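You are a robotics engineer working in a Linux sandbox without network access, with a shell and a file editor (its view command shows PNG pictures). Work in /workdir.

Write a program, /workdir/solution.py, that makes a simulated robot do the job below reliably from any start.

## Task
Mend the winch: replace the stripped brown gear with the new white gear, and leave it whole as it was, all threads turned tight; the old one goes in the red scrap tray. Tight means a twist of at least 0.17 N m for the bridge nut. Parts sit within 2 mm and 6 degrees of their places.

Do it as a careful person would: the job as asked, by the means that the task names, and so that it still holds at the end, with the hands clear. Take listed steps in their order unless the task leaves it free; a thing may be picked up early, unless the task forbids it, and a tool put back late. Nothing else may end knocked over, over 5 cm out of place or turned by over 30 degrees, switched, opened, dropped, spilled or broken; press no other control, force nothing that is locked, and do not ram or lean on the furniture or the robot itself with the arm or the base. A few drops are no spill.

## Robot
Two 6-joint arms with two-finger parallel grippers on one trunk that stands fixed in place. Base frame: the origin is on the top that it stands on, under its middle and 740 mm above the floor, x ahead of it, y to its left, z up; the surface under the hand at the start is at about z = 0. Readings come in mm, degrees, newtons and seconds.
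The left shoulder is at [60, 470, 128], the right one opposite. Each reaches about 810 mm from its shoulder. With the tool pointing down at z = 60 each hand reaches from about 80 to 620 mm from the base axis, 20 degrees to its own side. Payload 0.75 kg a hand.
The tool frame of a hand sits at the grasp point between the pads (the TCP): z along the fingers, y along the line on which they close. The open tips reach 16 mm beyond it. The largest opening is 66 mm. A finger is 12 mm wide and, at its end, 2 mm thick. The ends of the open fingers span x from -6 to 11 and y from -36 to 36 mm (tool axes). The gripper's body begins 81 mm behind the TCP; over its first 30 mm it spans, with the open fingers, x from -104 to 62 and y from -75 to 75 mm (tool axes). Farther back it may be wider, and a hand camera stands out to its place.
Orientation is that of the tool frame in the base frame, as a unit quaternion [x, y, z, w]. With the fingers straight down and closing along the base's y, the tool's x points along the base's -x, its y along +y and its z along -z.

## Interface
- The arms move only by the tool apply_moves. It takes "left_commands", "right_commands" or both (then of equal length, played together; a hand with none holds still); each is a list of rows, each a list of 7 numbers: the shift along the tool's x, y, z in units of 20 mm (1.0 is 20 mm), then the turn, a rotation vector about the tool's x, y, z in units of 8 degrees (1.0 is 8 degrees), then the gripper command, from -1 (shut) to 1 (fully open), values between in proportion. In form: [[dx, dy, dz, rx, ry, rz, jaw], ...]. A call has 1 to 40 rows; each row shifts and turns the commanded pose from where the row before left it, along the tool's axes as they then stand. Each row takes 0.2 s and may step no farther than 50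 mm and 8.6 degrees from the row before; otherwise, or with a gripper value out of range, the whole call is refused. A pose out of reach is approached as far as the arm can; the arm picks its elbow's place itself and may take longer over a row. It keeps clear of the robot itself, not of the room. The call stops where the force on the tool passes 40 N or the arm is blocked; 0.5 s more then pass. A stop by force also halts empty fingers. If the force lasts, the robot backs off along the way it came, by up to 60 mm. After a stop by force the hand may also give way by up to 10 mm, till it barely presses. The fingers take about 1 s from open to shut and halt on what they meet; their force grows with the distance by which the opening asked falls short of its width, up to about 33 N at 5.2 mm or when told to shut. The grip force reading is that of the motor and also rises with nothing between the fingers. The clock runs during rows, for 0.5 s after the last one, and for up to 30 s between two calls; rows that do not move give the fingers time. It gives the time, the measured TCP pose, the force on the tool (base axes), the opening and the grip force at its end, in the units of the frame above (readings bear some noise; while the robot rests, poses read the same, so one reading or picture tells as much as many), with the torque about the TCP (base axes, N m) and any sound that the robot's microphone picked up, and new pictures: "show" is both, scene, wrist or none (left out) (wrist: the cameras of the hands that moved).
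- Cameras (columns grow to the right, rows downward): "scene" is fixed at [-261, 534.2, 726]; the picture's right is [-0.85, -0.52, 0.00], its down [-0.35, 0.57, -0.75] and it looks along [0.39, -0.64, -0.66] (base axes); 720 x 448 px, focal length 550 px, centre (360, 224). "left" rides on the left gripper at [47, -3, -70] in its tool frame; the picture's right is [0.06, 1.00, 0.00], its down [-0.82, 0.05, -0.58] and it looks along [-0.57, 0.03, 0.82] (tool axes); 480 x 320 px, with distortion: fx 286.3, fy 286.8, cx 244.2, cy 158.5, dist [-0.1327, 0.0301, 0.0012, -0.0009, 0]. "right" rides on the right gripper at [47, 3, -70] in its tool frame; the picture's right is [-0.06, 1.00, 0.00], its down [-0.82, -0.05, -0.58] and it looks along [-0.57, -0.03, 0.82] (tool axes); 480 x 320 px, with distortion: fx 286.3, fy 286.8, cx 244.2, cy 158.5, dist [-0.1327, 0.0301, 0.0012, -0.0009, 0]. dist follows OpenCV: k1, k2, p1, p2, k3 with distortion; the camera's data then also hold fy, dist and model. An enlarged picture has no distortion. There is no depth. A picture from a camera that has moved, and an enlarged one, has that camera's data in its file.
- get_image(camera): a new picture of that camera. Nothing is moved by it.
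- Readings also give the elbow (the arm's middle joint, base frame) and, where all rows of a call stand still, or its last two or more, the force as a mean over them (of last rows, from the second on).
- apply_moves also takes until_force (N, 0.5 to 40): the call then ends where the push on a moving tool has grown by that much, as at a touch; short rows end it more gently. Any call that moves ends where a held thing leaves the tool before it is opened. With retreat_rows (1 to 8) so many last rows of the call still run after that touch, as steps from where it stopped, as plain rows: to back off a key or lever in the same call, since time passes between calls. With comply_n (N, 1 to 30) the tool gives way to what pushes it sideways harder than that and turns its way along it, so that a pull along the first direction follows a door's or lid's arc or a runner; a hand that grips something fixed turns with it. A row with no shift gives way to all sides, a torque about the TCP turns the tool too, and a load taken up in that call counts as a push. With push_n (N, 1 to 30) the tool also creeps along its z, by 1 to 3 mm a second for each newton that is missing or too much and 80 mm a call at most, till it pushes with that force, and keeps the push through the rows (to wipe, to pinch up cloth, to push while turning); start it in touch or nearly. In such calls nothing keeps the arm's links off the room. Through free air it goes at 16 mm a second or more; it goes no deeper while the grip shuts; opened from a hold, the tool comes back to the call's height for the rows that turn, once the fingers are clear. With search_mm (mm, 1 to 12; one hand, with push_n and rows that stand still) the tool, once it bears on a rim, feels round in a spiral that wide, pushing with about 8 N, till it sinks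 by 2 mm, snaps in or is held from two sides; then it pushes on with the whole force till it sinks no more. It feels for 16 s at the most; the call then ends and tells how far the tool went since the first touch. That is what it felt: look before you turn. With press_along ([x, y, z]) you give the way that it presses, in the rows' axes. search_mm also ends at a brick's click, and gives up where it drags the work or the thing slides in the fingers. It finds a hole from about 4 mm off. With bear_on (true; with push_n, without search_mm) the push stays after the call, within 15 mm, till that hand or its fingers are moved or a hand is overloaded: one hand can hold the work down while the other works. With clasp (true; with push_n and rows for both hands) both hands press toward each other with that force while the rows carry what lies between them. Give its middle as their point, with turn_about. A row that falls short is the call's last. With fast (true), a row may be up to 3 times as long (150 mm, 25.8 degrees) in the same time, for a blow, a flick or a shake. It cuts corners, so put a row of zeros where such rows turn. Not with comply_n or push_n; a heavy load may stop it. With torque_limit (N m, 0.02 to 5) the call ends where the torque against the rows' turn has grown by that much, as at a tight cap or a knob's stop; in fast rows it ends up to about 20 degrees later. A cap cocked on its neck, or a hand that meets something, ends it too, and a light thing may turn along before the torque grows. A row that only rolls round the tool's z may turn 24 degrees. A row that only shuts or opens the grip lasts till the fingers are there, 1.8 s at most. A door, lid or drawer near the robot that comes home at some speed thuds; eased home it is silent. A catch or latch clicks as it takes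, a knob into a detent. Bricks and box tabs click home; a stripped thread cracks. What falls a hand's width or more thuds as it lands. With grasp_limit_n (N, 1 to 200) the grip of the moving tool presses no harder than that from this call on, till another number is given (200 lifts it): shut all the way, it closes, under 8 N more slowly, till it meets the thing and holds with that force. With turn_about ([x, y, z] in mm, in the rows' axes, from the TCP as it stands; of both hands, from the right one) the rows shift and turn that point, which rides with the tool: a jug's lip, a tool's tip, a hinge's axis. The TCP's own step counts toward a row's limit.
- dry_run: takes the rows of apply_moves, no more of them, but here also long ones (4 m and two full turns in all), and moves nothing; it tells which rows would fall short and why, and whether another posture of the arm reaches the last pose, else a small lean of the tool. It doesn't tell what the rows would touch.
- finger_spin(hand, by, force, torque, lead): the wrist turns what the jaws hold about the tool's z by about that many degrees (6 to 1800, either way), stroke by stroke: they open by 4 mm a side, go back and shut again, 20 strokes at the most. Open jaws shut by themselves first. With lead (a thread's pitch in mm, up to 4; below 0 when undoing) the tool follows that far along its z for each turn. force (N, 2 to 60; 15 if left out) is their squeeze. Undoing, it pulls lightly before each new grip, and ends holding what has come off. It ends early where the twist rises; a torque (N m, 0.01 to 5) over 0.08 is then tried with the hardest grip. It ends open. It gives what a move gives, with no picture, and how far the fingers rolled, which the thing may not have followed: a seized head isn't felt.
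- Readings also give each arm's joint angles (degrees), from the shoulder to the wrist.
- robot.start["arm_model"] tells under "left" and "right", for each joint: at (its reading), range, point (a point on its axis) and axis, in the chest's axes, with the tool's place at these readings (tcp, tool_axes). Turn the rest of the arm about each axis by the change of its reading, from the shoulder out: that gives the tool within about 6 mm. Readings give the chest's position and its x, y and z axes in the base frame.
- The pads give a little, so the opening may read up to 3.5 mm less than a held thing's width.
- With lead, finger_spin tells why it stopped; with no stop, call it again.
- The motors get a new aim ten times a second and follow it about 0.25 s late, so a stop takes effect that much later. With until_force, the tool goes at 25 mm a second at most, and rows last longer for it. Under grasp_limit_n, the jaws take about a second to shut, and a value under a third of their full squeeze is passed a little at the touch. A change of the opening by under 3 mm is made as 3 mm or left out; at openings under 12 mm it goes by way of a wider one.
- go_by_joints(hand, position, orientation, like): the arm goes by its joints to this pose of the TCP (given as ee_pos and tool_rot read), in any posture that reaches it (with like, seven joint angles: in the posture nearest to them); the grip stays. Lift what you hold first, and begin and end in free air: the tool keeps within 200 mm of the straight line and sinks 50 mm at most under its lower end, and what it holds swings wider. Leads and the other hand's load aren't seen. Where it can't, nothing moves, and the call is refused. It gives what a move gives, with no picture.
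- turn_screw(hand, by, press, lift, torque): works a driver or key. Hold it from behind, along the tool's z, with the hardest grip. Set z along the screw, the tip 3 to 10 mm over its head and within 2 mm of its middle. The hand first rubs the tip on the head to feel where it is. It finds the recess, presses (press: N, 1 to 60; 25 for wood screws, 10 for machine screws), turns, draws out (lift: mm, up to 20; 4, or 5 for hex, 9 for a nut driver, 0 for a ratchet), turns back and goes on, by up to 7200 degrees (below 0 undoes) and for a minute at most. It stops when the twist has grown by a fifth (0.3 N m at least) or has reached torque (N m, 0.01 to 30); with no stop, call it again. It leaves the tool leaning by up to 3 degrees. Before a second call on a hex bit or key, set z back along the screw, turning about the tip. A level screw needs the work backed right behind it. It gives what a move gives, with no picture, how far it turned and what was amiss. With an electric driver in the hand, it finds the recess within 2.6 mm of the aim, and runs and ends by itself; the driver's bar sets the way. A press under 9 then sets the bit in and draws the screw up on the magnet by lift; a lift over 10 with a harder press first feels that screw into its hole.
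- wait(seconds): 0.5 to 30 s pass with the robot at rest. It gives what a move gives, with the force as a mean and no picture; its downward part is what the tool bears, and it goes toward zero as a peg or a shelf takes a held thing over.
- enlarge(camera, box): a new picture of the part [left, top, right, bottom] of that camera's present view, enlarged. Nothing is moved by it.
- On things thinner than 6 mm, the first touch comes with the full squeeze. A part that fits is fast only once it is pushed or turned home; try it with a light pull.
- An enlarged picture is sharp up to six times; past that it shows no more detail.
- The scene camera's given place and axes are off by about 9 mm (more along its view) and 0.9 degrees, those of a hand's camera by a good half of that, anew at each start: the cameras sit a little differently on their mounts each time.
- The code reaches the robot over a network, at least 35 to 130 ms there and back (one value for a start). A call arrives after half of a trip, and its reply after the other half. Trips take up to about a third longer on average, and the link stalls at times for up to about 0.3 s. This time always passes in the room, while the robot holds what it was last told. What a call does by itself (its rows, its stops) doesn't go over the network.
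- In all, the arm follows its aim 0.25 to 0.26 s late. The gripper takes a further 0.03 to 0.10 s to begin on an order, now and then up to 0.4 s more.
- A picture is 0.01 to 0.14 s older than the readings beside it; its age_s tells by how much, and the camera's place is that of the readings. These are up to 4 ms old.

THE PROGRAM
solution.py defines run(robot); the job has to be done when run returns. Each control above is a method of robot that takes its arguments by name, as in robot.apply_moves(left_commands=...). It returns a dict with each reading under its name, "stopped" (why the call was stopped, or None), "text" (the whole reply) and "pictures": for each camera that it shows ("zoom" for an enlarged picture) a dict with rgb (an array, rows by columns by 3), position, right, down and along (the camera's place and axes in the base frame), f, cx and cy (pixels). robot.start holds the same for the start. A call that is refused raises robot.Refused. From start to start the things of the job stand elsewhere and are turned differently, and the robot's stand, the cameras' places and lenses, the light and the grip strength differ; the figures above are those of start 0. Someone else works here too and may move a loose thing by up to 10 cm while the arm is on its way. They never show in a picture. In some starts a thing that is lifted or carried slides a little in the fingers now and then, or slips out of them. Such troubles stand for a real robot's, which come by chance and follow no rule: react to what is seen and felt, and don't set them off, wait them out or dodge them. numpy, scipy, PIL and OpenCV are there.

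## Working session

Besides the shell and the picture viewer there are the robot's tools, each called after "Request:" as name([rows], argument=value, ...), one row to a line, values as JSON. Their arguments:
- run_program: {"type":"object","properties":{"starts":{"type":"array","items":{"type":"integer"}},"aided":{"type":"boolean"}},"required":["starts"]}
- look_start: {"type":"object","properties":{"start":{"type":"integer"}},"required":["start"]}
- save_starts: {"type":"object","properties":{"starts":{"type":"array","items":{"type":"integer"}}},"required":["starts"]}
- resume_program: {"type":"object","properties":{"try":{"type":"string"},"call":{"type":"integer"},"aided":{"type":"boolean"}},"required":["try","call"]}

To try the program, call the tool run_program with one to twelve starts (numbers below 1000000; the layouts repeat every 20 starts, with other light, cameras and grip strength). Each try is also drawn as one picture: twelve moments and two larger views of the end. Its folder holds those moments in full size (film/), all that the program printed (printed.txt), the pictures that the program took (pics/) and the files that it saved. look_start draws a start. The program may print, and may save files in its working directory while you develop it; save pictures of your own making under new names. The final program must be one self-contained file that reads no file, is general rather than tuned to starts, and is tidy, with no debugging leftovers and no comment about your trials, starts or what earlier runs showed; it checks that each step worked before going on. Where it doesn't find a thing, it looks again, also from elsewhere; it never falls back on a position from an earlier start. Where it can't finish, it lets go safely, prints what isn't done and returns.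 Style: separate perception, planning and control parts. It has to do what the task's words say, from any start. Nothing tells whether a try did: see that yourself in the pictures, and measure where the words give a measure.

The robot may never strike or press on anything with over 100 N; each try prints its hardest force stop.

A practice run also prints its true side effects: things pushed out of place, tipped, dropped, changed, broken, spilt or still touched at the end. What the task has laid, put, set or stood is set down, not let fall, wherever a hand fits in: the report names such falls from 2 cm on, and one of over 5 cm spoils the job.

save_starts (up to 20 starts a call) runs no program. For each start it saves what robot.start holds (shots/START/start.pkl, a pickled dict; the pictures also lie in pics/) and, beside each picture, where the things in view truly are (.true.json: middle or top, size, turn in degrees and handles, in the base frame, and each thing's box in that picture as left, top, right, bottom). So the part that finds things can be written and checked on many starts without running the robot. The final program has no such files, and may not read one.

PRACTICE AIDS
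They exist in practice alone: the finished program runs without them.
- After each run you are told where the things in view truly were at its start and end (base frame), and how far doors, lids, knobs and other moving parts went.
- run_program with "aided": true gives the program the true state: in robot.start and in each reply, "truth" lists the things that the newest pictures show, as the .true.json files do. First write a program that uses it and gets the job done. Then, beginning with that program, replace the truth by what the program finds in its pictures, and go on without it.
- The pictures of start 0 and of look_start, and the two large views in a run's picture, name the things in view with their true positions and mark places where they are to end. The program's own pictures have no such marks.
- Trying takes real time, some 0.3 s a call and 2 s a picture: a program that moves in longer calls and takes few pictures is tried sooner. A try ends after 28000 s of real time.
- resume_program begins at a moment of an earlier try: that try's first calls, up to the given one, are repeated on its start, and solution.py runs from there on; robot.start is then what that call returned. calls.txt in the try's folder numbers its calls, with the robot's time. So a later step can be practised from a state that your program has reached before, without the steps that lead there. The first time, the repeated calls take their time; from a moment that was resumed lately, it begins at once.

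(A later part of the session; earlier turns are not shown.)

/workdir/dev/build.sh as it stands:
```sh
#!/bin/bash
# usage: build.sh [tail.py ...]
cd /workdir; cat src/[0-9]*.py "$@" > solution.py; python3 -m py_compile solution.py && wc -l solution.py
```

```bash
cd /workdir; cat src/80_hand* src/90_job*
```

```text
# ============================================================================
# Control: what a hand does with a part
# ============================================================================

class Hand:
    """An arm that works by what its camera shows."""

    TIGHT = 0.28

    def __init__(self, arm, world):
        self.arm, self.world = arm, world
        self.wrist_friction = []

    def planner(self, part):
        return Planner(self.world, self.arm, part)

    def travel(self, target, **options):
        """Go to target by a safe route. Where that does not go, the hand comes back."""
        arm = self.arm
        start = shifted(arm.tool, max(CRUISE - arm.tool[2, 3], 0) * EZ)
        if arm.strain(target) < arm.TOO_HARD:
            if arm.glide(*route(arm, target), **options):
                return
            arm.glide(*route(arm, start))
        raise Setback(f"the {arm.side} arm does not get there")

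    def back_off(self):
        """Rise from wherever a step has ended, letting go of what is gripped but not lifted."""
        arm = self.arm
        if not arm.held and arm.jaw == -1 and arm.opening > 5:
            arm.set_jaws(arm.opening + PLAY)
        if arm.tool[2, 3] < CRUISE - 10:
            arm.glide(shifted(arm.tool, (CRUISE - arm.tool[2, 3]) * EZ), step=6, free=False)

    def view_from(self, target):
        """Go to a pose with open jaws, and take a picture."""
        self.arm.jaw = 1.0
        self.travel(target, show="wrist")
        view = View(self.arm)
        if self.world.winch is not None:
            self.world.sight_winch(view, 0.7)
        return view

    def look(self, part=None):
        """Correct the beliefs by a new picture. Tells whether it shows the winch, or a loose part where it was."""
        world, view = self.world, View(self.arm)
        held = not self.arm.held or world.sight_held(view)
        winch = world.sight_winch(view)
        return held and winch if part is None or part.fitted else world.sight_loose(view, part)

    def see(self, part):
        if not self.look(part):
            raise Setback(f"the {part.name} is not seen where it should be")

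    def inspect(self, part, place):
        """Go over a place and tell whether the part is seen there: on its pins, standing loose or fallen over."""
        world, planner = self.world, self.planner(part)
        on_pins = apart(place, world.seat(part)) < 30
        view = self.view_from(planner.vantage(place, planner.yaws(world.winch if on_pins else place, on_pins)))
        height = world.height_on_pins(view, part) if on_pins else None
        part.fitted = height is not None
        if part.fitted:
            part.frame = shifted(world.seat(part), height * EZ)
            return True
        merit, frame = world.find_standing(view, part, place)
        spots = world.likely_places([view], part)[:3]
        if merit > world.FOUND:
            spots = [frame, *(spot for spot in spots if apart(spot, frame) > 25)]
        for spot in spots:
            if arms_for([self.arm], spot):
                views = [self.view_from(tool) for tool in planner.vantages(spot)]
                merit, frame = world.recognise(views, part, spot)
                if merit > world.KNOWN:
                    part.frame = frame
                    world.sight_neighbours(views[0], part)
                    return True
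        return False

    def line_up(self, target, tolerance, part):
        """Bring the tool to target(), which may change with what is seen."""
        arm = self.arm
        point, length = (part.in_hand[:3, 3], part.length) if arm.held else (TIP, 0)
        for attempt in range(16):
            arm.settle(target(), show="wrist")
            if not self.look(None if arm.held else part):
                raise Setback(f"the {part.name} is not seen where it should be")
            error = inverse(arm.tool) @ target()
            offset, turning = carry(error, point) - point, turn_of(error[:3, :3])
            if offset[2] > 5 and arm.force[2] > 12:
                raise Setback("the hand meets something")
            miss = np.linalg.norm(offset[:2]) + np.radians(abs(turning[2])) * 0.35 * length
            if max(miss, 0.6 * np.linalg.norm(turning[:2])) < tolerance * (1 + 0.15 * attempt):
                return
        raise Setback("the hand does not come to rest on its mark")

    def come_to(self, target, tolerance):
        """Settle on target by the readings alone."""
        for attempt in range(8):
            miss = twist_between(self.arm.tool, target)[:3]
            if np.abs(miss).max() < tolerance + 0.2 * attempt:
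                return miss
            self.arm.settle(target)
        raise Setback("the hand does not come to rest on its mark")

    def lower(self, target, force, step, short=4):
        """Go down toward target until something is met, and tell whether that is less than short above it.

        A first stop may be only the joints' friction.
        """
        arm = self.arm
        for _ in range(3):
            if arm.glide(target, step=step, until_force=force, free=False) or arm.tool[2, 3] < target[2, 3] + short:
                return True
        return False

    def foot(self):
        """The frame of the part that is held."""
        return self.arm.tool @ self.arm.held.in_hand

    def take_hold(self, grasp):
        arm, part = self.arm, grasp.part
        arm.set_jaws(grasp.opening)
        if not part.fitted:
            self.travel(self.planner(part).vantage(part.frame, angles_of(grasp.axes)[:1]), show="wrist")
            self.see(part)
        self.travel(grasp.tool(grasp.depth + 28), show="wrist")
        self.see(part)
        part.missed.append(grasp.tool())
        self.line_up(lambda: grasp.tool(grasp.depth), 1.2, part)
        if not self.lower(grasp.tool(0.7), 10, 4):
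            raise Setback(f"the fingers meet something at the {part.name}")
        self.come_to(grasp.tool(0.7), 1.5)
        self.grip(grasp)
        part.missed.clear()

    def grip(self, grasp):
        arm, part = self.arm, grasp.part
        arm.set_jaws(0)
        if not -4.5 - 0.05 * grasp.width < arm.opening - grasp.width < 1.5:
            raise Setback(f"the fingers do not close on the {part.name}")
        part.in_hand = inverse(arm.tool) @ part.frame
        part.in_hand[1, 3] = 0
        part.gripped, arm.held_width = part.in_hand, arm.opening

    def lift(self, part):
        """Draw the part that is gripped straight up, off its pins."""
        arm, fitted = self.arm, part.fitted
        rise = max(part.clear - part.frame[2, 3], 0) * fitted + 12
        arm.held, part.fitted = part, False
        if not arm.glide(shifted(arm.tool, rise * EZ), step=4, until_force=22, free=False, show="wrist"):
            arm.held, part.fitted = None, fitted
            raise Setback(f"the {part.name} does not come up")
        self.look()

    def pick_up(self, part, goal):
        if part.threaded and part.fitted:
            self.unscrew(part)
        else:
            self.take_hold(self.planner(part).grasp(goal))
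        self.lift(part)

    def let_go(self, part):
        """Open the jaws and draw them back."""
        arm = self.arm
        arm.held = None
        arm.set_jaws(arm.opening + PLAY)
        arm.glide(arm.tool @ pose((0, 0, part.tips - part.height - 14)), step=6, free=False, show="wrist")

    def set_down(self, place):
        part, planner = self.arm.held, self.planner(self.arm.held)
        yaw = planner.best_yaw(place)[0]
        self.travel(planner.holding(shifted(place, 52 * EZ), yaw), show="wrist")
        self.look()
        down = planner.holding(place, yaw)
        if not (self.lower(shifted(down, 14 * EZ), 8, 5) and self.lower(shifted(down, -14 * EZ), 5, 2, short=22)):
            raise Setback(f"the {part.name} does not come to stand where it should")
        part.frame = part.footing(self.foot())
        self.let_go(part)
        self.see(part)

    def gap(self):
        """How high the part that is held is over its seat."""
        return self.foot()[2, 3] - self.arm.held.seat[2, 3]

    def offer(self, yaw):
        """Line the part that is held up over its pins, and lower it until it meets something.

        The camera judges worst along its view, so each new try aims a little nearer or farther.
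        """
        part, planner = self.arm.held, self.planner(self.arm.held)
        seat = self.world.seat(part)
        rise = part.clear - part.seat[2, 3]
        over = shifted(seat, (rise + 4) * EZ + next(part.aims) * turn(yaw * EZ) @ EX)
        self.travel(planner.holding(shifted(over, 12 * EZ), yaw), show="wrist")
        self.look()
        self.line_up(lambda: planner.holding(over, yaw), 0.5, part)
        if part.threaded and not part.square:
            raise Setback(f"the {part.name} has tipped in the fingers")
        self.lower(shifted(planner.holding(over, yaw), (-rise - 10) * EZ), 5, 2.5, short=rise + 7.5)
        self.look()

    def work_home(self):
        """Turn the part to and fro under a light push until teeth, flats or holes meet."""
        arm, part = self.arm, self.arm.held
        for swing in part.swing * np.array([1, -2, 3, -4, 4, -4]):
            if self.gap() < 1.5 or (self.foot()[2, 3] > part.clear - 3 and part.name != "drum"):
                break
            arm.send([shifted(arm.aim, -4 * EZ)], rest=0)
            arm.roll(swing, -2, step=min(3, part.swing / 2), torque_limit=0.12)
            arm.glide(shifted(arm.tool, (-self.gap() - 6) * EZ), step=2.5, until_force=10, free=False)
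            self.look()
        return self.gap() < 1.5

    def slide_on(self):
        part = self.arm.held
        yaw = self.planner(part).best_yaw(self.world.seat(part), on_pins=True)[0]
        for _ in range(3):
            self.offer(yaw)
            if self.work_home():
                return self.leave_fitted(part)
            self.back_off()
        raise Setback(f"the {part.name} does not go home")

    def leave_fitted(self, part):
        """Let go of a part, and see that it sits in its place."""
        world = self.world
        part.frame, part.fitted = world.seat(part), True
        self.let_go(part)
        view = View(self.arm)
        world.sight_winch(view)
        height = world.height_on_pins(view, part)
        if height is None or height > 3:
            self.back_off()
            if not self.inspect(part, part.frame) or not part.fitted or part.frame[2, 3] > part.seat[2, 3] + 3:
                raise Setback(f"the {part.name} does not sit in its place")
            part.frame = world.seat(part)

    def comes_up(self):
        """Pull gently on what is gripped, and tell whether it follows."""
        arm = self.arm
        aim, height = arm.aim, arm.reading[2, 3]
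        arm.send([shifted(aim, rise * EZ) for rise in (5, 10, 14)])
        if arm.reading[2, 3] - height > 3:
            return True
        arm.send([aim])
        return False

    def regrip(self, grasp):
        """Open, turn the wrist back and take the nut anew."""
        arm, target = self.arm, grasp.tool()
        arm.set_jaws(48)
        arm.roll(arm.roll_at(target) - arm.roll_at(arm.tool))
        self.wrist_friction.append(abs(arm.moment[2]))
        miss = self.come_to(target, 2.2)
        arm.send([shifted(arm.aim, 0.3 * miss)], rest=0)
        self.grip(grasp)

    def spin(self, nut, angle, **options):
        """Turn the nut that is gripped, following its thread."""
        turned = self.arm.roll(angle, angle / 360 * PITCH, **options)
        nut.frame = shifted(nut.frame, turned / 360 * PITCH * EZ)

    def unscrew(self, nut):
        low, high = self.planner(nut).stroke()
        grasp = Grasp(nut, low)
        self.take_hold(grasp)
        while nut.frame[2, 3] < STUD_TOP + 4:
            self.spin(nut, high - low)
            if nut.frame[2, 3] > THREAD_TOP - 2 and self.comes_up():
                return
            self.regrip(grasp)
        raise Setback(f"the {nut.name} does not come off")

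    def screw_on(self):
        """Set the nut that is held on its stud, and turn it down until it is tight."""
        arm, nut = self.arm, self.arm.held
        low, high = self.planner(nut).stroke()
        self.start_nut(nut, low, high)
        grasp = Grasp(nut, high)
        while nut.frame[2, 3] > nut.seat[2, 3] - 3:
            self.regrip(grasp)
            near = nut.frame[2, 3] < nut.seat[2, 3] + 1.7
            self.spin(nut, low - high, step=8 if near else 22, torque_limit=0.1)
            if arm.stopped:
                if arm.roll_at(arm.tool) < -120:
                    self.regrip(grasp)
                if self.tighten(nut):
                    return self.leave_fitted(nut)
        raise Setback(f"the {nut.name} does not get tight")

    def start_nut(self, nut, low, high):
        """Turn the nut on the end of its stud until the thread holds it."""
        arm = self.arm
        for _ in range(2):
            self.offer(high)
            nut.frame = shifted(self.world.seat(nut), (THREAD_TOP - nut.seat[2, 3]) * EZ)
            arm.send([shifted(arm.aim, -3 * EZ)])
            self.spin(nut, low - high, step=10, torque_limit=0.12)
            if not self.comes_up():
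                arm.held, nut.fitted = None, True
                return
        raise Setback(f"the {nut.name} does not take its thread")

    def tighten(self, nut):
        """Turn on in small steps. Tells whether the twist, less the wrist's friction, got high enough."""
        friction, twists = np.median(self.wrist_friction), [0.0]
        for step in range(20):
            self.spin(nut, -2, rest=3)
            twists.append(self.arm.moment[2] - friction)
            if np.mean(twists[-2:]) > self.TIGHT:
                return True
            if step > 3 and max(twists) < 0.1:
                break
        return False


# ============================================================================
# The job
# ============================================================================

class Job:
    """The steps of the repair, with the hands taking turns."""

    TRIES, LOOKOUTS = 12, (230, 310, 160)

    def __init__(self, robot):
        self.arms = [Arm(robot, side) for side in ("left", "right")]
        self.world = World([arm.kinematics.shoulder for arm in self.arms])
        self.hands = {arm: Hand(arm, self.world) for arm in self.arms}
        self.busy = None

    def use(self, arm):
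        """The hand of this arm, with the other one out of its way."""
        if self.busy not in (None, arm):
            self.hands[self.busy].travel(lookout(self.busy))
        self.busy = arm
        return self.hands[arm]

    def hand_for(self, place, goal):
        """A hand that reaches place, and goal too if one does; or None."""
        arms = arms_for(self.arms, place, goal) or arms_for(self.arms, place)
        return self.use(arms[0]) if arms else None

    def overview(self, ahead):
        """Views of the whole table from both hands."""
        views = []
        for arm in self.arms:
            hand, own = self.use(arm), []
            for aside in (400, 260, 120):
                own.append(hand.view_from(lookout(arm, aside, ahead)))
                if not arm.calibrated:
                    self.world.calibrate(arm)
            if arm.table_tone is None:
                arm.table_tone = table_tone([view.picture for view in own])
            views += own
        return views

    def survey(self):
        """Find the winch, the tray, the free table and the new gear."""
        world, views = self.world, []
        for arm in sorted(self.arms, key=lambda arm: abs(arm.tool[1, 3])):
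            world.calibrate(arm)
            arm.glide(fingers_down(lookout(arm)[:3, 3], 0), lookout(arm))
        for ahead in self.LOOKOUTS:
            views += self.overview(ahead)
            if (world.winch is not None or world.find_winch(views)) and world.find_tray(views):
                world.map_table(views)
                return self.locate(world.parts["white gear"], views)
        raise Setback("the winch or the tray is not seen")

    def locate(self, part, views=None):
        """Look for a part where it is believed to be, and then all over the table."""
        world, believed, tried = self.world, part.frame, []
        if believed is not None and self.inspect(part, believed):
            return
        for ahead in self.LOOKOUTS:
            places = world.likely_places(views or self.overview(ahead), part)
            places = [place for place in places if all(apart(place, other) > 25 for other in tried)][:4]
            if any(self.inspect(part, place) for place in places + [world.seat(part)] * (believed is not None)):
                return
            views, tried = None, tried + places
        raise Setback(f"the {part.name} is not found")

    def inspect(self, part, place):
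        hand = self.hand_for(place, self.world.seat(part))
        try:
            return hand is not None and hand.inspect(part, place)
        except Setback:
            return False

    def locate_tray(self):
        if not any(self.world.find_tray(self.overview(ahead)) for ahead in self.LOOKOUTS):
            raise Setback("the tray is not seen")

    def park(self, arms, near):
        """Set the part that is held down in reach of these arms. A place where that fails is not tried again."""
        hand, part = self.hands[self.busy], self.busy.held
        place = hand.planner(part).resting_place(arms, near)
        try:
            hand.set_down(place)
        except Setback:
            if self.busy.held:
                self.world.bare &= gap_to(CELLS, place, part.length, part.breadth) > 10
            raise

    def fetch(self, part, goal):
        """A hand that holds the part squarely and reaches goal. If need be, it is set down and taken anew."""
        for _ in range(4):
            hand = self.hand_for(part.frame, goal)
            if hand is None:
                raise Setback(f"the {part.name} is out of reach")
            hand.pick_up(part, goal)
            reaches = arms_for([hand.arm], goal)
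            if reaches and part.square:
                return hand
            self.park(reaches or self.arms, goal)
        raise Setback(f"the {part.name} does not come to lie well in a hand")

    def take_off(self, part):
        seat = self.world.seat(part)
        self.park([self.fetch(part, seat).arm], seat)

    def scrap(self, part):
        self.locate_tray()
        self.fetch(part, self.world.tray).set_down(shifted(self.world.tray, 4 * EZ))
        self.locate_tray()
        if gap_to(part.frame[:3, 3], self.world.tray, *TRAY) > -15:
            raise Setback(f"the {part.name} is not in the tray")

    def put_on(self, part):
        self.fetch(part, self.world.seat(part)).slide_on()

    def screw_on(self, nut):
        self.fetch(nut, self.world.seat(nut)).screw_on()

    def free_hand(self):
        """Rise, and set down what is still held."""
        self.hands[self.busy].back_off()
        if self.busy.held:
            self.park([self.busy], self.busy.tool)

    def attempt(self, step, part):
        """Do a step; after a setback, find the part anew and do the step again."""
        for count in range(self.TRIES):
            try:
                if count:
                    self.free_hand()
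                    self.locate(part)
                return step(part)
            except Setback as setback:
                print(f"Setback: {setback}")
        raise Setback(f"the step with the {part.name} does not work")

    def withdraw(self):
        """Take the hand away, empty."""
        for _ in range(3 * (self.busy is not None)):
            try:
                self.free_hand()
                return self.hands[self.busy].travel(lookout(self.busy))
            except Setback as setback:
                print(f"Setback: {setback}")


def run(robot):
    job = Job(robot)
    steps = [*((job.take_off, name) for name in ("drum", "far nut", "near nut", "bridge", "red gear", "green gear")),
             (job.scrap, "brown gear"),
             *((job.put_on, name) for name in ("white gear", "green gear", "red gear", "bridge")),
             (job.screw_on, "near nut"), (job.screw_on, "far nut"), (job.put_on, "drum")]
    try:
        job.survey()
        while steps:
            job.attempt(steps[0][0], job.world.parts[steps[0][1]])
            steps.pop(0)
        print("The winch is mended.")
    except (Setback, robot.Refused) as reason:
        print(f"Stopped: {reason}")
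        print("Not done:", ", ".join(f"{step.__name__.replace('_', ' ')} the {name}" for step, name in steps))
    job.withdraw()
```

```bash
cd /workdir; cat src/10_* src/50_world*; cat dev/hooks.py dev/t_tort.py
```

```text
import itertools

import cv2
import numpy as np
from scipy.optimize import least_squares
from scipy.spatial import ConvexHull
from scipy.spatial.transform import Rotation

# ============================================================================
# Geometry: poses are 4 x 4 matrices, lengths are mm, angles are degrees
# ============================================================================

EX, EY, EZ = np.eye(3)


def unit(v):
    return v / np.maximum(np.linalg.norm(v, axis=-1, keepdims=True), 1e-9)


def turn(vector):
    """Rotation matrix of a rotation vector."""
    return Rotation.from_rotvec(np.radians(vector)).as_matrix()


def turn_of(matrix):
    """Rotation vector of a rotation matrix."""
    return np.degrees(Rotation.from_matrix(matrix).as_rotvec())


def pose(position=(0, 0, 0), rotation=None):
    result = np.eye(4)
    result[:3, 3] = position
    if rotation is not None:
        result[:3, :3] = rotation
    return result


def upright(position, yaw=0.0):
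    return pose(position, turn(EZ * yaw))


def inverse(frame):
    return pose(-frame[:3, :3].T @ frame[:3, 3], frame[:3, :3].T)


def carry(frame, points):
    return np.asarray(points, float) @ frame[:3, :3].T + frame[:3, 3]


def shifted(frame, offset):
    return pose(offset) @ frame


def twisted(frame, twist):
    """The frame shifted by twist[:3] and turned about its origin by twist[3:]."""
    return pose(frame[:3, 3] + twist[:3], turn(twist[3:]) @ frame[:3, :3])


def twist_between(start, end):
    return np.r_[end[:3, 3] - start[:3, 3], turn_of(end[:3, :3] @ start[:3, :3].T)]


def yaw_of(frame):
    return float(np.degrees(np.arctan2(frame[1, 0], frame[0, 0])))


def tilt_of(frame):
    return float(np.degrees(np.arccos(np.clip(frame[2, 2], -1, 1))))


def wrapped(angle, period=360.0):
    return (angle + period / 2) % period - period / 2


def fingers_down(position, yaw, roll=0.0, pitch=0.0):
    """Tool pose with the camera looking toward yaw. The fingers point down, but for roll and pitch."""
    return pose(position, Rotation.from_euler("ZXY", [yaw, roll, pitch], degrees=True).as_matrix() * [-1, 1, -1])


def angles_of(tool):
    """The yaw, roll and pitch of a tool pose."""
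    x, y, z = (tool[:3, :3] * [-1, 1, -1]).T
    return np.degrees([np.arctan2(-y[0], y[1]), np.arcsin(np.clip(y[2], -1, 1)), np.arctan2(-x[2], z[2])])


def above(position, height):
    return np.array([position[0], position[1], height], float)


def apart(first, second):
    """The level distance between two frames."""
    return float(np.linalg.norm(first[:2, 3] - second[:2, 3]))



# ============================================================================
# Perception: where the winch, the tray and the parts are
# ============================================================================

class World:
    """What is believed about the things on the table."""

    SEEN, FOUND, KNOWN = 0.68, 0.78, 0.83

    def __init__(self, shoulders):
        self.winch, self.tray, self.fixed, self.parts = None, None, frame_solids(), make_parts()
        self.off_robot = np.linalg.norm(CELLS, axis=-1) > 60
        for shoulder in shoulders:
            self.off_robot &= np.linalg.norm(CELLS - shoulder[:2], axis=-1) > 105
        self.in_reach = np.min([np.linalg.norm(CELLS - shoulder[:2], axis=-1) for shoulder in shoulders], 0) < 580
        self.bare = np.zeros(CELLS.shape[:2], bool)
        self.tall_gap = np.full(CELLS.shape[:2], 300.0)
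        for part in self.parts.values():
            part.fitted = part.name != "white gear"

    def seat(self, part):
        return self.winch @ part.seat

    def winch_solids(self, without=None):
        """The winch as it stands, in its own frame."""
        return self.fixed + [Placed(solid, part.seat if self.winch is None else inverse(self.winch) @ part.frame)
                             for part in self.parts.values() if part.fitted and part is not without
                             for solid in part.solids]

    def base_gap(self, points):
        return gap_to(points, self.winch @ BASE_MIDDLE, BASE[0] + 20, BASE[1])

    def loose(self, without):
        """The other parts that are known to lie about."""
        return [part for part in self.parts.values() if not (part is without or part.fitted or part.frame is None)]

    def namesakes(self, part):
        """The other parts that are known and look the same."""
        return [other for other in self.parts.values()
                if other is not part and other.frame is not None and other.tone == part.tone]

    def bodies(self, without):
        """The solids and the frame of each other thing that is known."""
        return [(self.winch_solids(without), self.winch), (tray_solids(), self.tray),
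                *((part.solids, part.frame) for part in self.loose(without))]

    def relief(self, without):
        """How high the other things that are known stand over each cell."""
        heights = np.zeros(CELLS.shape[:2], np.float32)
        for solids, frame in self.bodies(without):
            near = np.linalg.norm(CELLS - frame[:2, 3], axis=-1) < 130
            eyes = carry(inverse(frame), np.insert(CELLS[near], 2, 200, axis=1))
            depth = np.min([solid.hit(eyes, -frame[2, :3]) for solid in solids], 0)
            heights[near] = np.maximum(heights[near], 200 - depth)
        return heights

    def calibrate(self, arm):
        """Find from the fingers how the camera sits on the hand."""
        picture = arm.picture()
        picture.covered[:] = 0
        fit = Fit(picture, fingers(arm.opening), arm.mount, arm.mount @ pose(TIP), [6, 6, 6, 0.4, 0.4, 0.4])
        if fit.support > 0.75:
            arm.mount, arm.calibrated = fit.frame, True

    def find_winch(self, views):
        """Place the winch by all the views that show it, and let them teach the arms."""
        sightings = []
        for view in views:
            guesses = [view.lens @ frame @ upright((0, 0, 0), yaw) @ inverse(BASE_MIDDLE)
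                       for _, frame in shapes_in(view, "blue", *BASE, 30, count=1) for yaw in (0, 180)]
            fits = [Fit(view.picture, self.winch_solids(), guess, guess, [7, 9, 5, 2.5, 2.5, 4]) for guess in guesses]
            fit = max(fits, key=lambda fit: fit.support, default=None)
            if fit and fit.support > 0.72 and fit.count > 330:
                sightings.append((view, fit, inverse(view.lens) @ fit.frame))
        if not sightings:
            return False
        likeliest = max(sightings, key=lambda sighting: sighting[1].support * sighting[1].count)[2]
        sightings = [(view, fit, inverse(fit.frame) @ view.arm.mount) for view, fit, frame in sightings
                     if np.linalg.norm(twist_between(frame, likeliest) / [130, 130, 90, 30, 30, 30]) < 1]

        def misfit(place):
            winch = upright([*place[:2], 0], place[2])
            return np.concatenate([twist_between(view.reading, winch @ tool) / [8, 8, 8, 3, 3, 4]
                                   for view, _, tool in sightings])

        place = least_squares(misfit, [*likeliest[:2, 3], yaw_of(likeliest)]).x
        self.winch = upright([*place[:2], 0], place[2])
        for view, fit, tool in sightings:
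            view.arm.error.learn(view.reading, view.jacobian, self.winch @ tool, np.diag([2, 2, 2, 0.5, 0.5, 0.3]) ** 2)
        for part in self.parts.values():
            part.frame = self.seat(part) if part.fitted else None
        for view in views:
            if view not in [sighting[0] for sighting in sightings]:
                self.sight_winch(view, 0.72)
        return True

    def map_table(self, views):
        """Mark what is bare table, and what is large enough to be tall."""
        bare, seen = (sum(grids) for grids in zip(*(view.plan("table", 0) for view in views)))
        taken = opened(bare < np.maximum(0.6, 0.3 * seen), 9)
        self.bare = ~taken & self.off_robot
        taken &= (seen > 0) & (self.base_gap(CELLS) > 25) & (gap_to(CELLS, self.tray, *TRAY) > 25)
        _, labels, sizes, _ = cv2.connectedComponentsWithStats(np.uint8(taken & (np.linalg.norm(CELLS, axis=-1) > 120)))
        large = (labels > 0) & (sizes[labels, cv2.CC_STAT_AREA] * CELL ** 2 > 9000)
        self.tall_gap = gaps_from(opened(~opened(~large, 105), 45))

    def find_tray(self, views):
        """Place the tray by the view that shows it best."""
        found = [shape for view in views for shape in shapes_in(view, "red", *TRAY, 20, count=1)]
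        score, frame = max(found, key=lambda shape: shape[0], default=(0, None))
        if score > 0.55:
            self.tray = frame
        return score > 0.55

    def sight_winch(self, view, support=0.58):
        """Correct the belief about the tool's pose by the winch."""
        arm, lens = view.arm, view.lens
        sigma = np.maximum(arm.error.spread(view.reading, view.jacobian), [2.5, 2.5, 2.5, 0.8, 0.8, 0.8])
        fit = Fit(view.picture, self.winch_solids(), lens @ self.winch, lens @ pose(view.tool[:3, 3]), sigma, view.held)
        if fit.support < support or fit.count < 40:
            return False
        arm.error.learn(view.reading, view.jacobian, self.winch @ inverse(fit.frame) @ arm.mount, fit.covariance)
        return True

    def sight_held(self, view):
        """Correct the belief about how the part lies in the fingers; only plain evidence shows that it has slid."""
        arm, part = view.arm, view.arm.held
        winch = [(self.winch_solids(), view.lens @ self.winch)]
        fit, slid = (Fit(view.picture, part.solids, arm.mount @ part.gripped, arm.mount @ pose(TIP), sigma, winch)
                     for sigma in ([0.8, 0.3, 0.8, 0.3, 0.3, 0.5], [3, 0.5, 3, 1, 6, 1]))
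        if slid.support > 0.6 and slid.evidence > fit.evidence + 0.24 * fit.count:
            fit, part.gripped = slid, inverse(arm.mount) @ slid.frame
        if fit.support > 0.5:
            part.in_hand = inverse(arm.mount) @ fit.frame
            view.held = [(part.solids, fit.frame)]
        return fit.support > 0.5

    def fit_edges(self, view, part, frame, sigma=None):
        lens, sigma = view.lens, sigma or [3, 3, 2] + ([0.7, 0.7, 1.5] if tilt_of(frame) < 8 else [3, 3, 3])
        others = [(solids, lens @ place) for solids, place in self.bodies(part)]
        return Fit(view.picture, part.solids, lens @ frame, lens @ frame, sigma, others)

    def fit_part(self, view, part, frame, sigma=None):
        """Fit a part near this frame. Gives a merit, from its edges and its colour, and the better frame."""
        fit = self.fit_edges(view, part, frame, sigma)
        frame = inverse(view.lens) @ fit.frame
        if any(apart(other.frame, frame) < 18 for other in self.namesakes(part)):
            return 0.0, frame
        colour = overlap([Patch(view, part, frame, 12, self.bodies(part))], frame[None])[0]
        return fit.support * min(1.0, fit.count / 30) + 0.4 * min(colour, 0.8), frame

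    def way_round(self, views, part, frame):
        """The frame or its twin, whichever the pictures speak for. A faint edge often goes unseen."""
        def evidence(twin):
            fits = [self.fit_edges(view, part, twin) for view in views]
            return sum(fit.count * (fit.support - 0.25) for fit in fits)

        twins = sorted((frame @ twin for twin in part.twins), key=tilt_of)
        if part.threaded and tilt_of(twins[0]) < 30:
            least = 0.02 if tilt_of(part.frame) > 150 else 0.05
            return twins[int(max(collar_shade(view, twins[1]) for view in views) > least)]
        return max(twins, key=evidence)

    def height_on_pins(self, view, part):
        """How high a part is seen over its seat, or None if it is not seen there."""
        merit, frame = self.fit_part(view, part, shifted(self.seat(part), 3 * EZ), [0.6, 0.6, 4, 0.7, 0.7, 0.5])
        return max(frame[2, 3] - part.seat[2, 3], 0) if merit > self.SEEN else None

    def sight_loose(self, view, part):
        """Correct the belief about a loose part. Tells whether it is seen near where it was, and the same way up."""
        before = part.frame
        merit, frame = self.fit_part(view, part, before)
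        lost = merit < self.SEEN
        if lost and part.standing:
            merit, frame = self.find_standing(view, part, before)
        if lost and (merit < self.FOUND or apart(before, frame) > 45):
            return False
        part.frame = self.way_round([view], part, frame) if lost or (part.threaded and part.standing) else frame
        return apart(before, frame) < 20 and before[:3, 2] @ part.frame[:3, 2] > 0

    def sight_neighbours(self, view, part):
        """Correct the beliefs about the loose parts near this one, as it may have pushed them."""
        for other in self.loose(part):
            if gap_to(other.frame[:3, 3], part.frame, part.length, part.breadth) < 60:
                self.sight_loose(view, other)

    def likely_places(self, views, part):
        """Where the part's colour and size show and no known thing explains that, the likeliest place first."""
        allowed = self.off_robot & self.in_reach & (self.tall_gap > 0)
        ground, known = opened(self.relief(part), 21), self.bodies(part)
        for other in self.namesakes(part):
            allowed &= gap_to(CELLS, other.frame, other.length, other.breadth) > 0
        if part.tone == "red":
            allowed &= gap_to(CELLS, self.tray, *TRAY) > 0
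        found, places = [], []
        for view in views:
            for score, frame in shapes_in(view, part.tone, part.length, part.breadth, ground + 8, allowed):
                frame = shifted(frame, cell_values(ground, frame[:3, 3]) * EZ)
                if Patch(view, part, frame, 0, known).wanted.sum() > 40:
                    found.append((score, frame))
        found.sort(key=lambda shape: -shape[0])
        while found:
            frame = found[0][1]
            alike = [apart(other, frame) < 25 for _, other in found]
            scores = [score for (score, _), same in zip(found, alike) if same][:3]
            chances = sum(view.shows(frame[:3, 3], known) for view in views)
            places.append((sum(scores) / (0.5 + np.clip(chances, len(scores), 3)), frame))
            found = [shape for shape, same in zip(found, alike) if not same]
        return [frame for _, frame in sorted(places, key=lambda place: -place[0])]

    def find_standing(self, view, part, place):
        """Look at a place and all over a picture for a part that stands upright. Gives a merit and a frame."""
        guesses = [part.footing(place), *self.likely_places([view], part)]
        fits = [self.fit_part(view, part, guess, [4, 9 if part.length else 4, 3, 1, 1, 3]) for guess in guesses]
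        return max(fits, key=lambda fit: fit[0])

    def recognise(self, views, part, spot):
        """Find how a part lies near a spot: at rest on a level, or else propped up. Gives a merit and a frame."""
        patches = [Patch(view, part, spot, 30, self.bodies(part)) for view in views]
        swing, options = 12 if part.length else 90, []
        guesses = [(spot, 0.0), (best_overlap(patches, part.resting(spot, 0), [12, 12, 12] + [swing] * 3), 0.1)]
        guesses += [(best_overlap(patches, part.resting(spot, tilt), [12, 12, 3, 0, 0, 2 * swing]), 0.0)
                    for tilt in part.rests]
        for guess, doubt in guesses:
            fits = [self.fit_part(view, part, guess) for view in views]
            options.append((np.mean([merit for merit, _ in fits]) - doubt, max(fits, key=lambda fit: fit[0])[1]))
        merit, frame = max(options, key=lambda option: option[0])
        return merit, self.way_round(views, part, frame)


# ---------------------------------------------------------------- development hooks
import pickle, time as _time
np.set_printoptions(precision=1, suppress=True, linewidth=220)
_LOG = open("log.txt", "w"); _N = [0]; _T0 = _time.time()
def log(*a):
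    print(*a, file=_LOG, flush=True)
_take = Arm.take
def _logged_take(self, reply):
    _take(self, reply)
    if hasattr(self, "aim"):
        log(f"  [{reply['time_s']:.0f}] {self.side[0]} tool", self.tool[:3, 3], "tilt", turn_of(self.tool[:3, :3] @ fingers_down([0,0,0], yaw_of(self.tool) + 180)[:3, :3].T)[:2],
            f"yaw {wrapped(yaw_of(self.tool) + 180):.1f} lag", twist_between(self.aim, self.reading), "F", self.force, "M", np.array2string(self.moment, precision=2), "w", self.opening, reply[self.side + "_grip_force"], reply.get("stopped") or "",
            *[l for l in reply["text"].split("\n") if not l.startswith(("time_s", "left_", "right_", "chest", "right joints", "left joints", "stopped"))])
Arm.take = _logged_take
_fit = Fit.__init__
_FITS = open("fits.pkl", "wb")
def _logged_fit(self, picture, solids, guess, pivot, sigma, others=(), **k):
    _fit(self, picture, solids, guess, pivot, sigma, others, **k)
    import sys
    who = sys._getframe(1).f_code.co_name
    if who == "fit_edges": who = sys._getframe(2).f_code.co_name
    if not hasattr(picture, "n"):
        picture.n = _N[0] = _N[0] + 1
        pickle.dump(dict(kind="pic", n=picture.n, jpg=cv2.imencode(".jpg", picture.rgb.astype(np.uint8), [cv2.IMWRITE_JPEG_QUALITY, 95, cv2.IMWRITE_JPEG_SAMPLING_FACTOR, cv2.IMWRITE_JPEG_SAMPLING_FACTOR_444])[1], focal=picture.focal, centre=picture.centre, dist=picture.distortion, covered=np.packbits(picture.covered)), _FITS)
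    pickle.dump(dict(kind="fit", n=picture.n, who=who, guess=guess, pivot=pivot, sigma=self.sigma, frame=self.frame, support=self.support, pixels=self.outline.pixels, weight=getattr(self, "weight", None), others=[f for _, f in others], state=_STATE()), _FITS); _FITS.flush()
    log(f"    fit#{picture.n} {who} n={self.count} sup={self.support:.2f}", self.twist, "sd", np.array2string(np.sqrt(np.diag(self.covariance)), precision=2))
Fit.__init__ = _logged_fit
_JOB = []
def _STATE():
    if not _JOB: return None
    j = _JOB[0]
    return dict(parts={n: (p.frame, p.fitted, p.in_hand) for n, p in j.world.parts.items()}, winch=j.world.winch,
                arms={a.side: (a.tool, a.mount, a.reading, a.joints, a.opening, a.held and a.held.name) for a in j.arms})
class _Robot:
    """Counts calls and keeps the newest truth."""
    def __init__(s, robot, n=0):
        s.r, s.n, s.start, s.Refused, s.truth = robot, n, robot.start, robot.Refused, {}
        s.note(robot.start)
    def note(s, reply):
        for t in reply.get("truth") or []:
            if "centre" in t:
                name = t["name"]
                if name == "bridge nut": name += str(sum(u["name"] == name for u in reply["truth"][:reply["truth"].index(t)]))
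                old = s.truth.get(name)
                if old is None or np.linalg.norm(np.array(old["centre"]) - t["centre"]) > 0.5 or old.get("yaw") != t.get("yaw") or old.get("tilt") != t.get("tilt"):
                    log("      TRUTH", name, t["centre"], t.get("yaw"), t.get("tilt"))
                s.truth[name] = t
    def __getattr__(s, k):
        f = getattr(s.r, k)
        def g(**a):
            r = f(**a); s.n += 1; s.note(r); return r
        return g
def checkpoint(job, name):
    import copy
    robot = job.arms[0].robot
    log(f"CHECKPOINT {name} call {robot.n} real {_time.time() - _T0:.0f}s")
    def plain(o): return {k: v for k, v in o.__dict__.items() if k not in ("robot", "reply", "kinematics", "error", "lag", "held", "solids", "fixed", "parts", "corners", "aims")}
    pickle.dump(dict(n=robot.n, start={k: robot.start[k] for k in ("arm_model", "chest position")}, world=plain(job.world), parts={n: plain(p) for n, p in job.world.parts.items()},
                     arms=[(plain(a), (a.error.__dict__, a.lag.__dict__), a.held and a.held.name) for a in job.arms], busy=job.busy and job.busy.side), open(f"cp_{name.replace(' ', '_')}.pkl", "wb"))
def restore(robot, path):
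    d = pickle.load(open(path, "rb"))
    robot = _Robot(robot, d["n"]); start = dict(robot.start); start.update(d["start"])
    fake = dict(right=[1, 0, 0], down=[0, 1, 0], along=[0, 0, 1], position=[0, 0, 0])
    start["pictures"] = dict(left=fake, right=fake); robot.start = start
    job = Job(robot); job.world.__dict__.update(d["world"])
    for n, p in d["parts"].items(): job.world.parts[n].__dict__.update(p)
    for a, (plain, error, held) in zip(job.arms, d["arms"]):
        a.__dict__.update(plain); a.error.__dict__.update(error[0]); a.lag.__dict__.update(error[1]); a.held = held and job.world.parts[held]; a.reply = dict(a.reply, pictures={})
        if a.side == d["busy"]: job.busy = a
    return job
def _trace(cls, *names, after=None):
    for name in names:
        def wrap(f, name=name):
            def g(self, *a, **k):
                if after is None: log("==", name, *[getattr(x, "name", "") for x in a])
                r = f(self, *a, **k)
                if after: after(self, r, *a)
                return r
            g.__name__ = name
            return g
        if hasattr(cls, name): setattr(cls, name, wrap(getattr(cls, name)))
_trace(Hand, "take_hold", "lift", "set_down", "unscrew", "offer", "slide_on", "start_nut", "tighten", "inspect", "back_off")
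_trace(Job, "take_off", "scrap", "put_on", "screw_on", "locate", "overview")
_trace(Hand, "offer", "work_home", after=lambda s, r, *a: log("   gap", round(s.gap(), 1), (s.foot()[:3, 3] - s.world.seat(s.arm.held)[:3, 3])[:2], round(tilt_of(s.foot()), 1)))
_trace(Hand, "tighten", after=lambda s, r, nut: log("   tight", r, round(nut.frame[2, 3], 2), "friction", np.median(s.wrist_friction)))
_trace(Hand, "come_to", after=lambda s, r, *a: log("   miss", r))
_trace(World, "height_on_pins", after=lambda s, r, v, p: log("   fitted", p.name, r))
_trace(World, "fit_part", after=lambda s, r, v, p, *a: log("   merit", p.name, round(r[0], 2), r[1][:3, 3], round(tilt_of(r[1]), 1), round(yaw_of(r[1]))))
_trace(World, "recognise", after=lambda s, r, v, p, *a: log("   fallen", p.name, len(v), round(r[0], 2), r[1][:3, 3], np.round(100 * r[1][:3, 2]), round(tilt_of(r[1]), 1)))
_trace(Planner, "grasp", after=lambda s, r, *a: log("   grasp", s.part.name, angles_of(r.axes), r.point, r.opening, round(s.awkwardness(r.tool(), r.opening), 1)))
_trace(Planner, "resting_place", after=lambda s, r, arms, near: log("   rest", s.part.name, len(arms), r[:2, 3], round(yaw_of(r)), np.array(s.best_yaw(r))))
_trace(World, "likely_places", after=lambda s, r, v, p: log("   places", p.name, len(v), *[b[:2, 3] for b in r[:5]]))
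def _after_step(job, r, step, part):
    if _SCENE: job.arms[0].robot.get_image(camera="scene")
    checkpoint(job, step.__name__ + " " + part.name)
_trace(Job, "attempt", after=_after_step)
_trace(Job, "survey", after=lambda j, r: checkpoint(j, "survey"))
_SCENE = True
_setback = Setback.__init__
def _logged_setback(self, text):
    _setback(self, text); log("SETBACK", text)
    if _JOB:
        checkpoint(_JOB[0], f"setback{_JOB[0].arms[0].robot.n}")
Setback.__init__ = _logged_setback
_job = Job.__init__
def _logged_job(self, robot):
    _job(self, robot); _JOB[:] = [self]
Job.__init__ = _logged_job
_run = run
def run(robot):
    try: _run(_Robot(robot))
    except Exception as e:
        import traceback; log(traceback.format_exc()); print("CRASH", repr(e)[:100])
_find_winch = World.find_winch
def _saved_find_winch(self, views):
    pickle.dump([dict(side=v.arm.side, rgb=v.picture.rgb.astype(np.uint8), focal=v.picture.focal, centre=v.picture.centre, dist=v.picture.distortion, covered=np.packbits(v.picture.covered), reading=v.reading, jacobian=v.jacobian, mount=v.arm.mount) for v in views], open("views.pkl", "wb"))
    return _find_winch(self, views)
World.find_winch = _saved_find_winch

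_follow = Arm.follow
_FOL = open("follow.pkl", "wb")
def _logged_follow(self, legs, free=True, **k):
    before = self.reading
    ok = _follow(self, legs, free, **k)
    import sys
    pickle.dump(dict(side=self.side, who=sys._getframe(1).f_code.co_name, by=sys._getframe(2).f_code.co_name, before=before, goal=legs[-1][0], step=legs[-1][1], reading=self.reading, aim=self.aim, J=self.jacobian, lead=self.lead, ok=ok, free=free, k=k, t=self.reply["time_s"], F=self.force), _FOL); _FOL.flush()
    return ok
Arm.follow = _logged_follow
import builtins
def print(*a, **k):
    if not str(a[0]).startswith("Setback:"): builtins.print(*a, **k)


# ---------------------------------------------------------------- test: drop parts again and again
_RNG = np.random.default_rng()
_PLAN = [("drum", 1), ("far nut", 0), ("near nut", 1), ("bridge", 2), ("red gear", 2), ("green gear", 2), ("brown gear", 0), ("white gear", 2)]
_TILTED = 0.15
def _drop(job, part):
    seat = job.world.seat(part); hand = job.fetch(part, seat); arm = hand.arm
    planner = hand.planner(part); place = planner.resting_place([arm], seat); yaw = planner.best_yaw(place)[0]
    p = seat[:3, 3] + _RNG.uniform(0.1, 0.9) * (place[:3, 3] - seat[:3, 3])
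    lean = (_RNG.uniform(-20, 20), _RNG.uniform(-30, 30)) if not part.length and _RNG.uniform() < _TILTED else (0, _RNG.uniform(-4, 4))
    tool = fingers_down(above(p, 148), yaw, *lean)
    if planner.awkwardness(tool) > 20: tool = fingers_down(above(p, 150), yaw); lean = 0
    hand.travel(tool)
    log("DROP off", part.name, p, np.array(lean))
    arm.set_jaws(66); arm.held = None; arm.robot.wait(seconds=2); arm.robot.get_image(camera="scene")
    part.frame = upright(above(p, 0), yaw_of(arm.tool @ part.in_hand))
def run(robot):
    job = Job(_Robot(robot))
    try:
        job.survey()
        for name, count in _PLAN:
            part = job.world.parts[name]
            if part.fitted: job.attempt(job.scrap if name == "brown gear" else job.take_off, part)
            for k in range(count):
                first = [True]
                def drop(part):
                    if first: _drop(job, part); first.clear(); raise Setback("slipped out")
                    job.take_off(part)
                job.attempt(drop, part)
                log("RESULT", name, [(t["centre"], t.get("tilt")) for t in job.arms[0].robot.truth.values() if np.linalg.norm(t["centre"][:2] - part.frame[:2, 3]) < 30])
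    except Setback as s:
        print("FAILED", s)
    except Exception as e:
        import traceback; log(traceback.format_exc()); print("CRASH", repr(e)[:100])
    job.withdraw()
Job.TRIES = 8
```

```bash
cd /workdir; cp -r src dev/src_v5; dev/build.sh
```

```text
1947 solution.py
```

Request:
run_program(starts=[166,167,168,169])

```text
start 166: the program ran to its end; ended at 1005 s after 459 calls; force stops 0; side effects: none; picture: runs/038_start166/film.png
truly, at the start (base frame, mm): white gear middle [1.0, -214.0, 20.0], turned 123.0 degrees; green gear middle [135.0, -100.0, 56.0], turned -90.0 degrees; red gear middle [135.0, -140.0, 72.0], turned -90.0 degrees; bearing bridge middle [135.0, -100.0, 76.0], turned -90.0 degrees; winch drum middle [135.0, -140.0, 92.0], turned -90.0 degrees; bridge nut middle [135.0, -14.0, 87.0], turned -90.0 degrees; bridge nut middle [135.0, -186.0, 87.0], turned -90.0 degrees; stripped brown gear middle [135.0, -60.0, 51.0], turned -90.0 degrees; scrap tray top [157.0, 195.0, 4.0], turned -122.0 degrees; leaflet middle [401.0, -49.0, 133.0], turned -91.0 degrees; red scrap tray middle [157.0, 195.0, 14.0], turned -122.0 degrees
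truly, at the end (base frame, mm): white gear middle [135.0, -60.0, 51.0], turned 104.0 degrees; green gear middle [135.0, -100.0, 56.0], turned -94.0 degrees; red gear middle [135.0, -140.0, 72.0], turned -90.0 degrees; bearing bridge middle [135.0, -100.0, 76.0], turned -90.0 degrees; winch drum middle [135.0, -140.0, 92.0], turned -90.0 degrees; bridge nut middle [135.0, -14.0, 88.0], turned -111.0 degrees; bridge nut middle [135.0, -186.0, 88.0], turned 133.0 degrees; stripped brown gear middle [156.0, 193.0, 24.0], turned -67.0 degrees; scrap tray top [157.0, 195.0, 4.0], turned -122.0 degrees; red scrap tray middle [157.0, 195.0, 14.0], turned -122.0 degrees
The winch is mended.

start 167: the program ran to its end; ended at 1023 s after 482 calls; force stops 1, the hardest at 40 N; side effects: none; picture: runs/038_start167/film.png
truly, at the start (base frame, mm): white gear middle [395.0, -193.0, 20.0], turned -81.0 degrees; green gear middle [285.0, -50.0, 56.0], turned -90.0 degrees; red gear middle [285.0, -90.0, 72.0], turned -90.0 degrees; bearing bridge middle [285.0, -50.0, 76.0], turned -90.0 degrees; winch drum middle [285.0, -90.0, 92.0], turned -90.0 degrees; bridge nut middle [285.0, 36.0, 87.0], turned -90.0 degrees; bridge nut middle [285.0, -136.0, 87.0], turned -90.0 degrees; stripped brown gear middle [285.0, -10.0, 51.0], turned -90.0 degrees; scrap tray top [365.0, 261.0, 4.0], turned -90.0 degrees; leaflet middle [579.0, 38.0, 133.0], turned -95.0 degrees; red scrap tray middle [365.0, 261.0, 14.0], turned -90.0 degrees
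truly, at the end (base frame, mm): white gear middle [285.0, -10.0, 51.0], turned -75.0 degrees; green gear middle [285.0, -50.0, 56.0], turned -94.0 degrees; red gear middle [285.0, -90.0, 72.0], turned -90.0 degrees; bearing bridge middle [285.0, -50.0, 76.0], turned -90.0 degrees; winch drum middle [285.0, -90.0, 92.0], turned -90.0 degrees; bridge nut middle [285.0, 36.0, 88.0], turned 122.0 degrees; bridge nut middle [285.0, -136.0, 88.0], turned -125.0 degrees; stripped brown gear middle [369.0, 256.0, 24.0], turned -33.0 degrees; scrap tray top [365.0, 261.0, 4.0], turned -90.0 degrees; red scrap tray middle [365.0, 261.0, 14.0], turned -90.0 degrees
The winch is mended.

start 168: the program ran to its end; ended at 1024 s after 482 calls; force stops 0; side effects: none; picture: runs/038_start168/film.png
truly, at the start (base frame, mm): white gear middle [351.0, -141.0, 20.0], turned 80.0 degrees; green gear middle [235.0, -100.0, 56.0], turned -90.0 degrees; red gear middle [235.0, -140.0, 72.0], turned -90.0 degrees; bearing bridge middle [235.0, -100.0, 76.0], turned -90.0 degrees; winch drum middle [235.0, -140.0, 92.0], turned -90.0 degrees; bridge nut middle [235.0, -14.0, 87.0], turned -90.0 degrees; bridge nut middle [235.0, -186.0, 87.0], turned -90.0 degrees; stripped brown gear middle [235.0, -60.0, 51.0], turned -90.0 degrees; scrap tray top [231.0, 119.0, 4.0], turned 27.0 degrees; leaflet middle [510.0, -191.0, 133.0], turned -88.0 degrees
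truly, at the end (base frame, mm): white gear middle [235.0, -60.0, 51.0], turned -22.0 degrees; green gear middle [235.0, -100.0, 56.0], turned -91.0 degrees; red gear middle [235.0, -140.0, 72.0], turned -90.0 degrees; bearing bridge middle [235.0, -100.0, 76.0], turned -90.0 degrees; winch drum middle [235.0, -141.0, 92.0], turned -90.0 degrees; bridge nut middle [235.0, -14.0, 88.0], turned 122.0 degrees; bridge nut middle [235.0, -186.0, 88.0], turned 103.0 degrees; stripped brown gear middle [235.0, 117.0, 24.0], turned -86.0 degrees; scrap tray top [231.0, 119.0, 4.0], turned 27.0 degrees; leaflet middle [510.0, -191.0, 133.0], turned -88.0 degrees; red scrap tray middle [231.0, 119.0, 14.0], turned 27.0 degrees
The winch is mended.

start 169: the program ran to its end; ended at 1072 s after 484 calls; force stops 0; side effects: none; picture: runs/038_start169/film.png
truly, at the start (base frame, mm): white gear middle [302.0, 43.0, 20.0], turned 116.0 degrees; green gear middle [185.0, -50.0, 56.0], turned -90.0 degrees; red gear middle [185.0, -90.0, 72.0], turned -90.0 degrees; bearing bridge middle [185.0, -50.0, 76.0], turned -90.0 degrees; winch drum middle [185.0, -90.0, 92.0], turned -90.0 degrees; bridge nut middle [185.0, 36.0, 87.0], turned -90.0 degrees; bridge nut middle [185.0, -136.0, 87.0], turned -90.0 degrees; stripped brown gear middle [185.0, -10.0, 51.0], turned -90.0 degrees; scrap tray top [96.0, 150.0, 4.0], turned 48.0 degrees; leaflet middle [470.0, -25.0, 133.0], turned -92.0 degrees; red scrap tray middle [96.0, 150.0, 14.0], turned 48.0 degrees
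truly, at the end (base frame, mm): white gear middle [185.0, -10.0, 51.0], turned 171.0 degrees; green gear middle [185.0, -50.0, 56.0], turned -92.0 degrees; red gear middle [185.0, -90.0, 72.0], turned -90.0 degrees; bearing bridge middle [185.0, -50.0, 76.0], turned -90.0 degrees; winch drum middle [185.0, -90.0, 92.0], turned -90.0 degrees; bridge nut middle [185.0, 36.0, 88.0], turned -105.0 degrees; bridge nut middle [185.0, -136.0, 87.0], turned 121.0 degrees; stripped brown gear middle [102.0, 159.0, 24.0], turned -83.0 degrees; scrap tray top [96.0, 150.0, 4.0], turned 48.0 degrees; red scrap tray middle [96.0, 150.0, 14.0], turned 48.0 degrees
Setback: the near nut is not seen where it should be
The winch is mended.
```

```bash
cd /workdir; ls runs/038_start167; grep -n -i "force\|stop" runs/038_start167/calls.txt | head -20; head -c 1500 runs/038_start167/calls.txt
```

```text
calls.txt
film
film.png
pics
printed.txt
solution.py
1 5.8 s apply_moves
2 10.8 s apply_moves
3 12.4 s apply_moves
4 13.9 s apply_moves
5 15.5 s apply_moves
6 17.9 s apply_moves
7 19.0 s apply_moves
8 20.6 s apply_moves
9 22.1 s apply_moves
10 36.5 s apply_moves
11 39.3 s apply_moves
12 41.7 s apply_moves
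13 45.8 s apply_moves
14 49.9 s apply_moves
15 54.2 s apply_moves
16 55.9 s apply_moves
17 57.6 s apply_moves
18 59.4 s apply_moves
19 60.8 s apply_moves
20 63.4 s apply_moves
21 67.2 s apply_moves
22 69.7 s apply_moves
23 72.6 s apply_moves
24 73.9 s apply_moves
25 75.6 s apply_moves
26 77.0 s apply_moves
27 83.4 s apply_moves
28 85.0 s apply_moves
29 86.7 s apply_moves
30 88.3 s apply_moves
31 89.9 s apply_moves
32 91.8 s apply_moves
33 93.1 s apply_moves
34 96.1 s apply_moves
35 97.4 s apply_moves
36 100.3 s apply_moves
37 101.1 s apply_moves
38 102.4 s apply_moves
39 105.4 s apply_moves
40 106.7 s apply_moves
41 109.7 s apply_moves
42 111.2 s apply_moves
43 111.9 s apply_moves
44 113.3 s apply_moves
45 116.2 s apply_moves
46 117.6 s apply_moves
47 120.5 s apply_moves
48 122.0 s apply_moves
49 122.8 s apply_moves
50 124.1 s apply_moves
51 127.1 s apply_moves
52 128.4 s apply_moves
53 131.3 s apply_moves
54 132.1 s apply_moves
55 133.4 s apply_moves
56 136.4 s apply_moves
57 137.7 s apply_moves
58 140.7 s apply_moves
59 142.2 s apply_moves
60 143.7 s apply_moves
61 144.5 s apply_moves
62 145.8 s apply_moves
63 148.7 s apply_moves
64 150.1 s apply_moves
65 153.0 s apply_moves
66 153.8 s apply_moves
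67 155.1 s apply_moves
68 1
```

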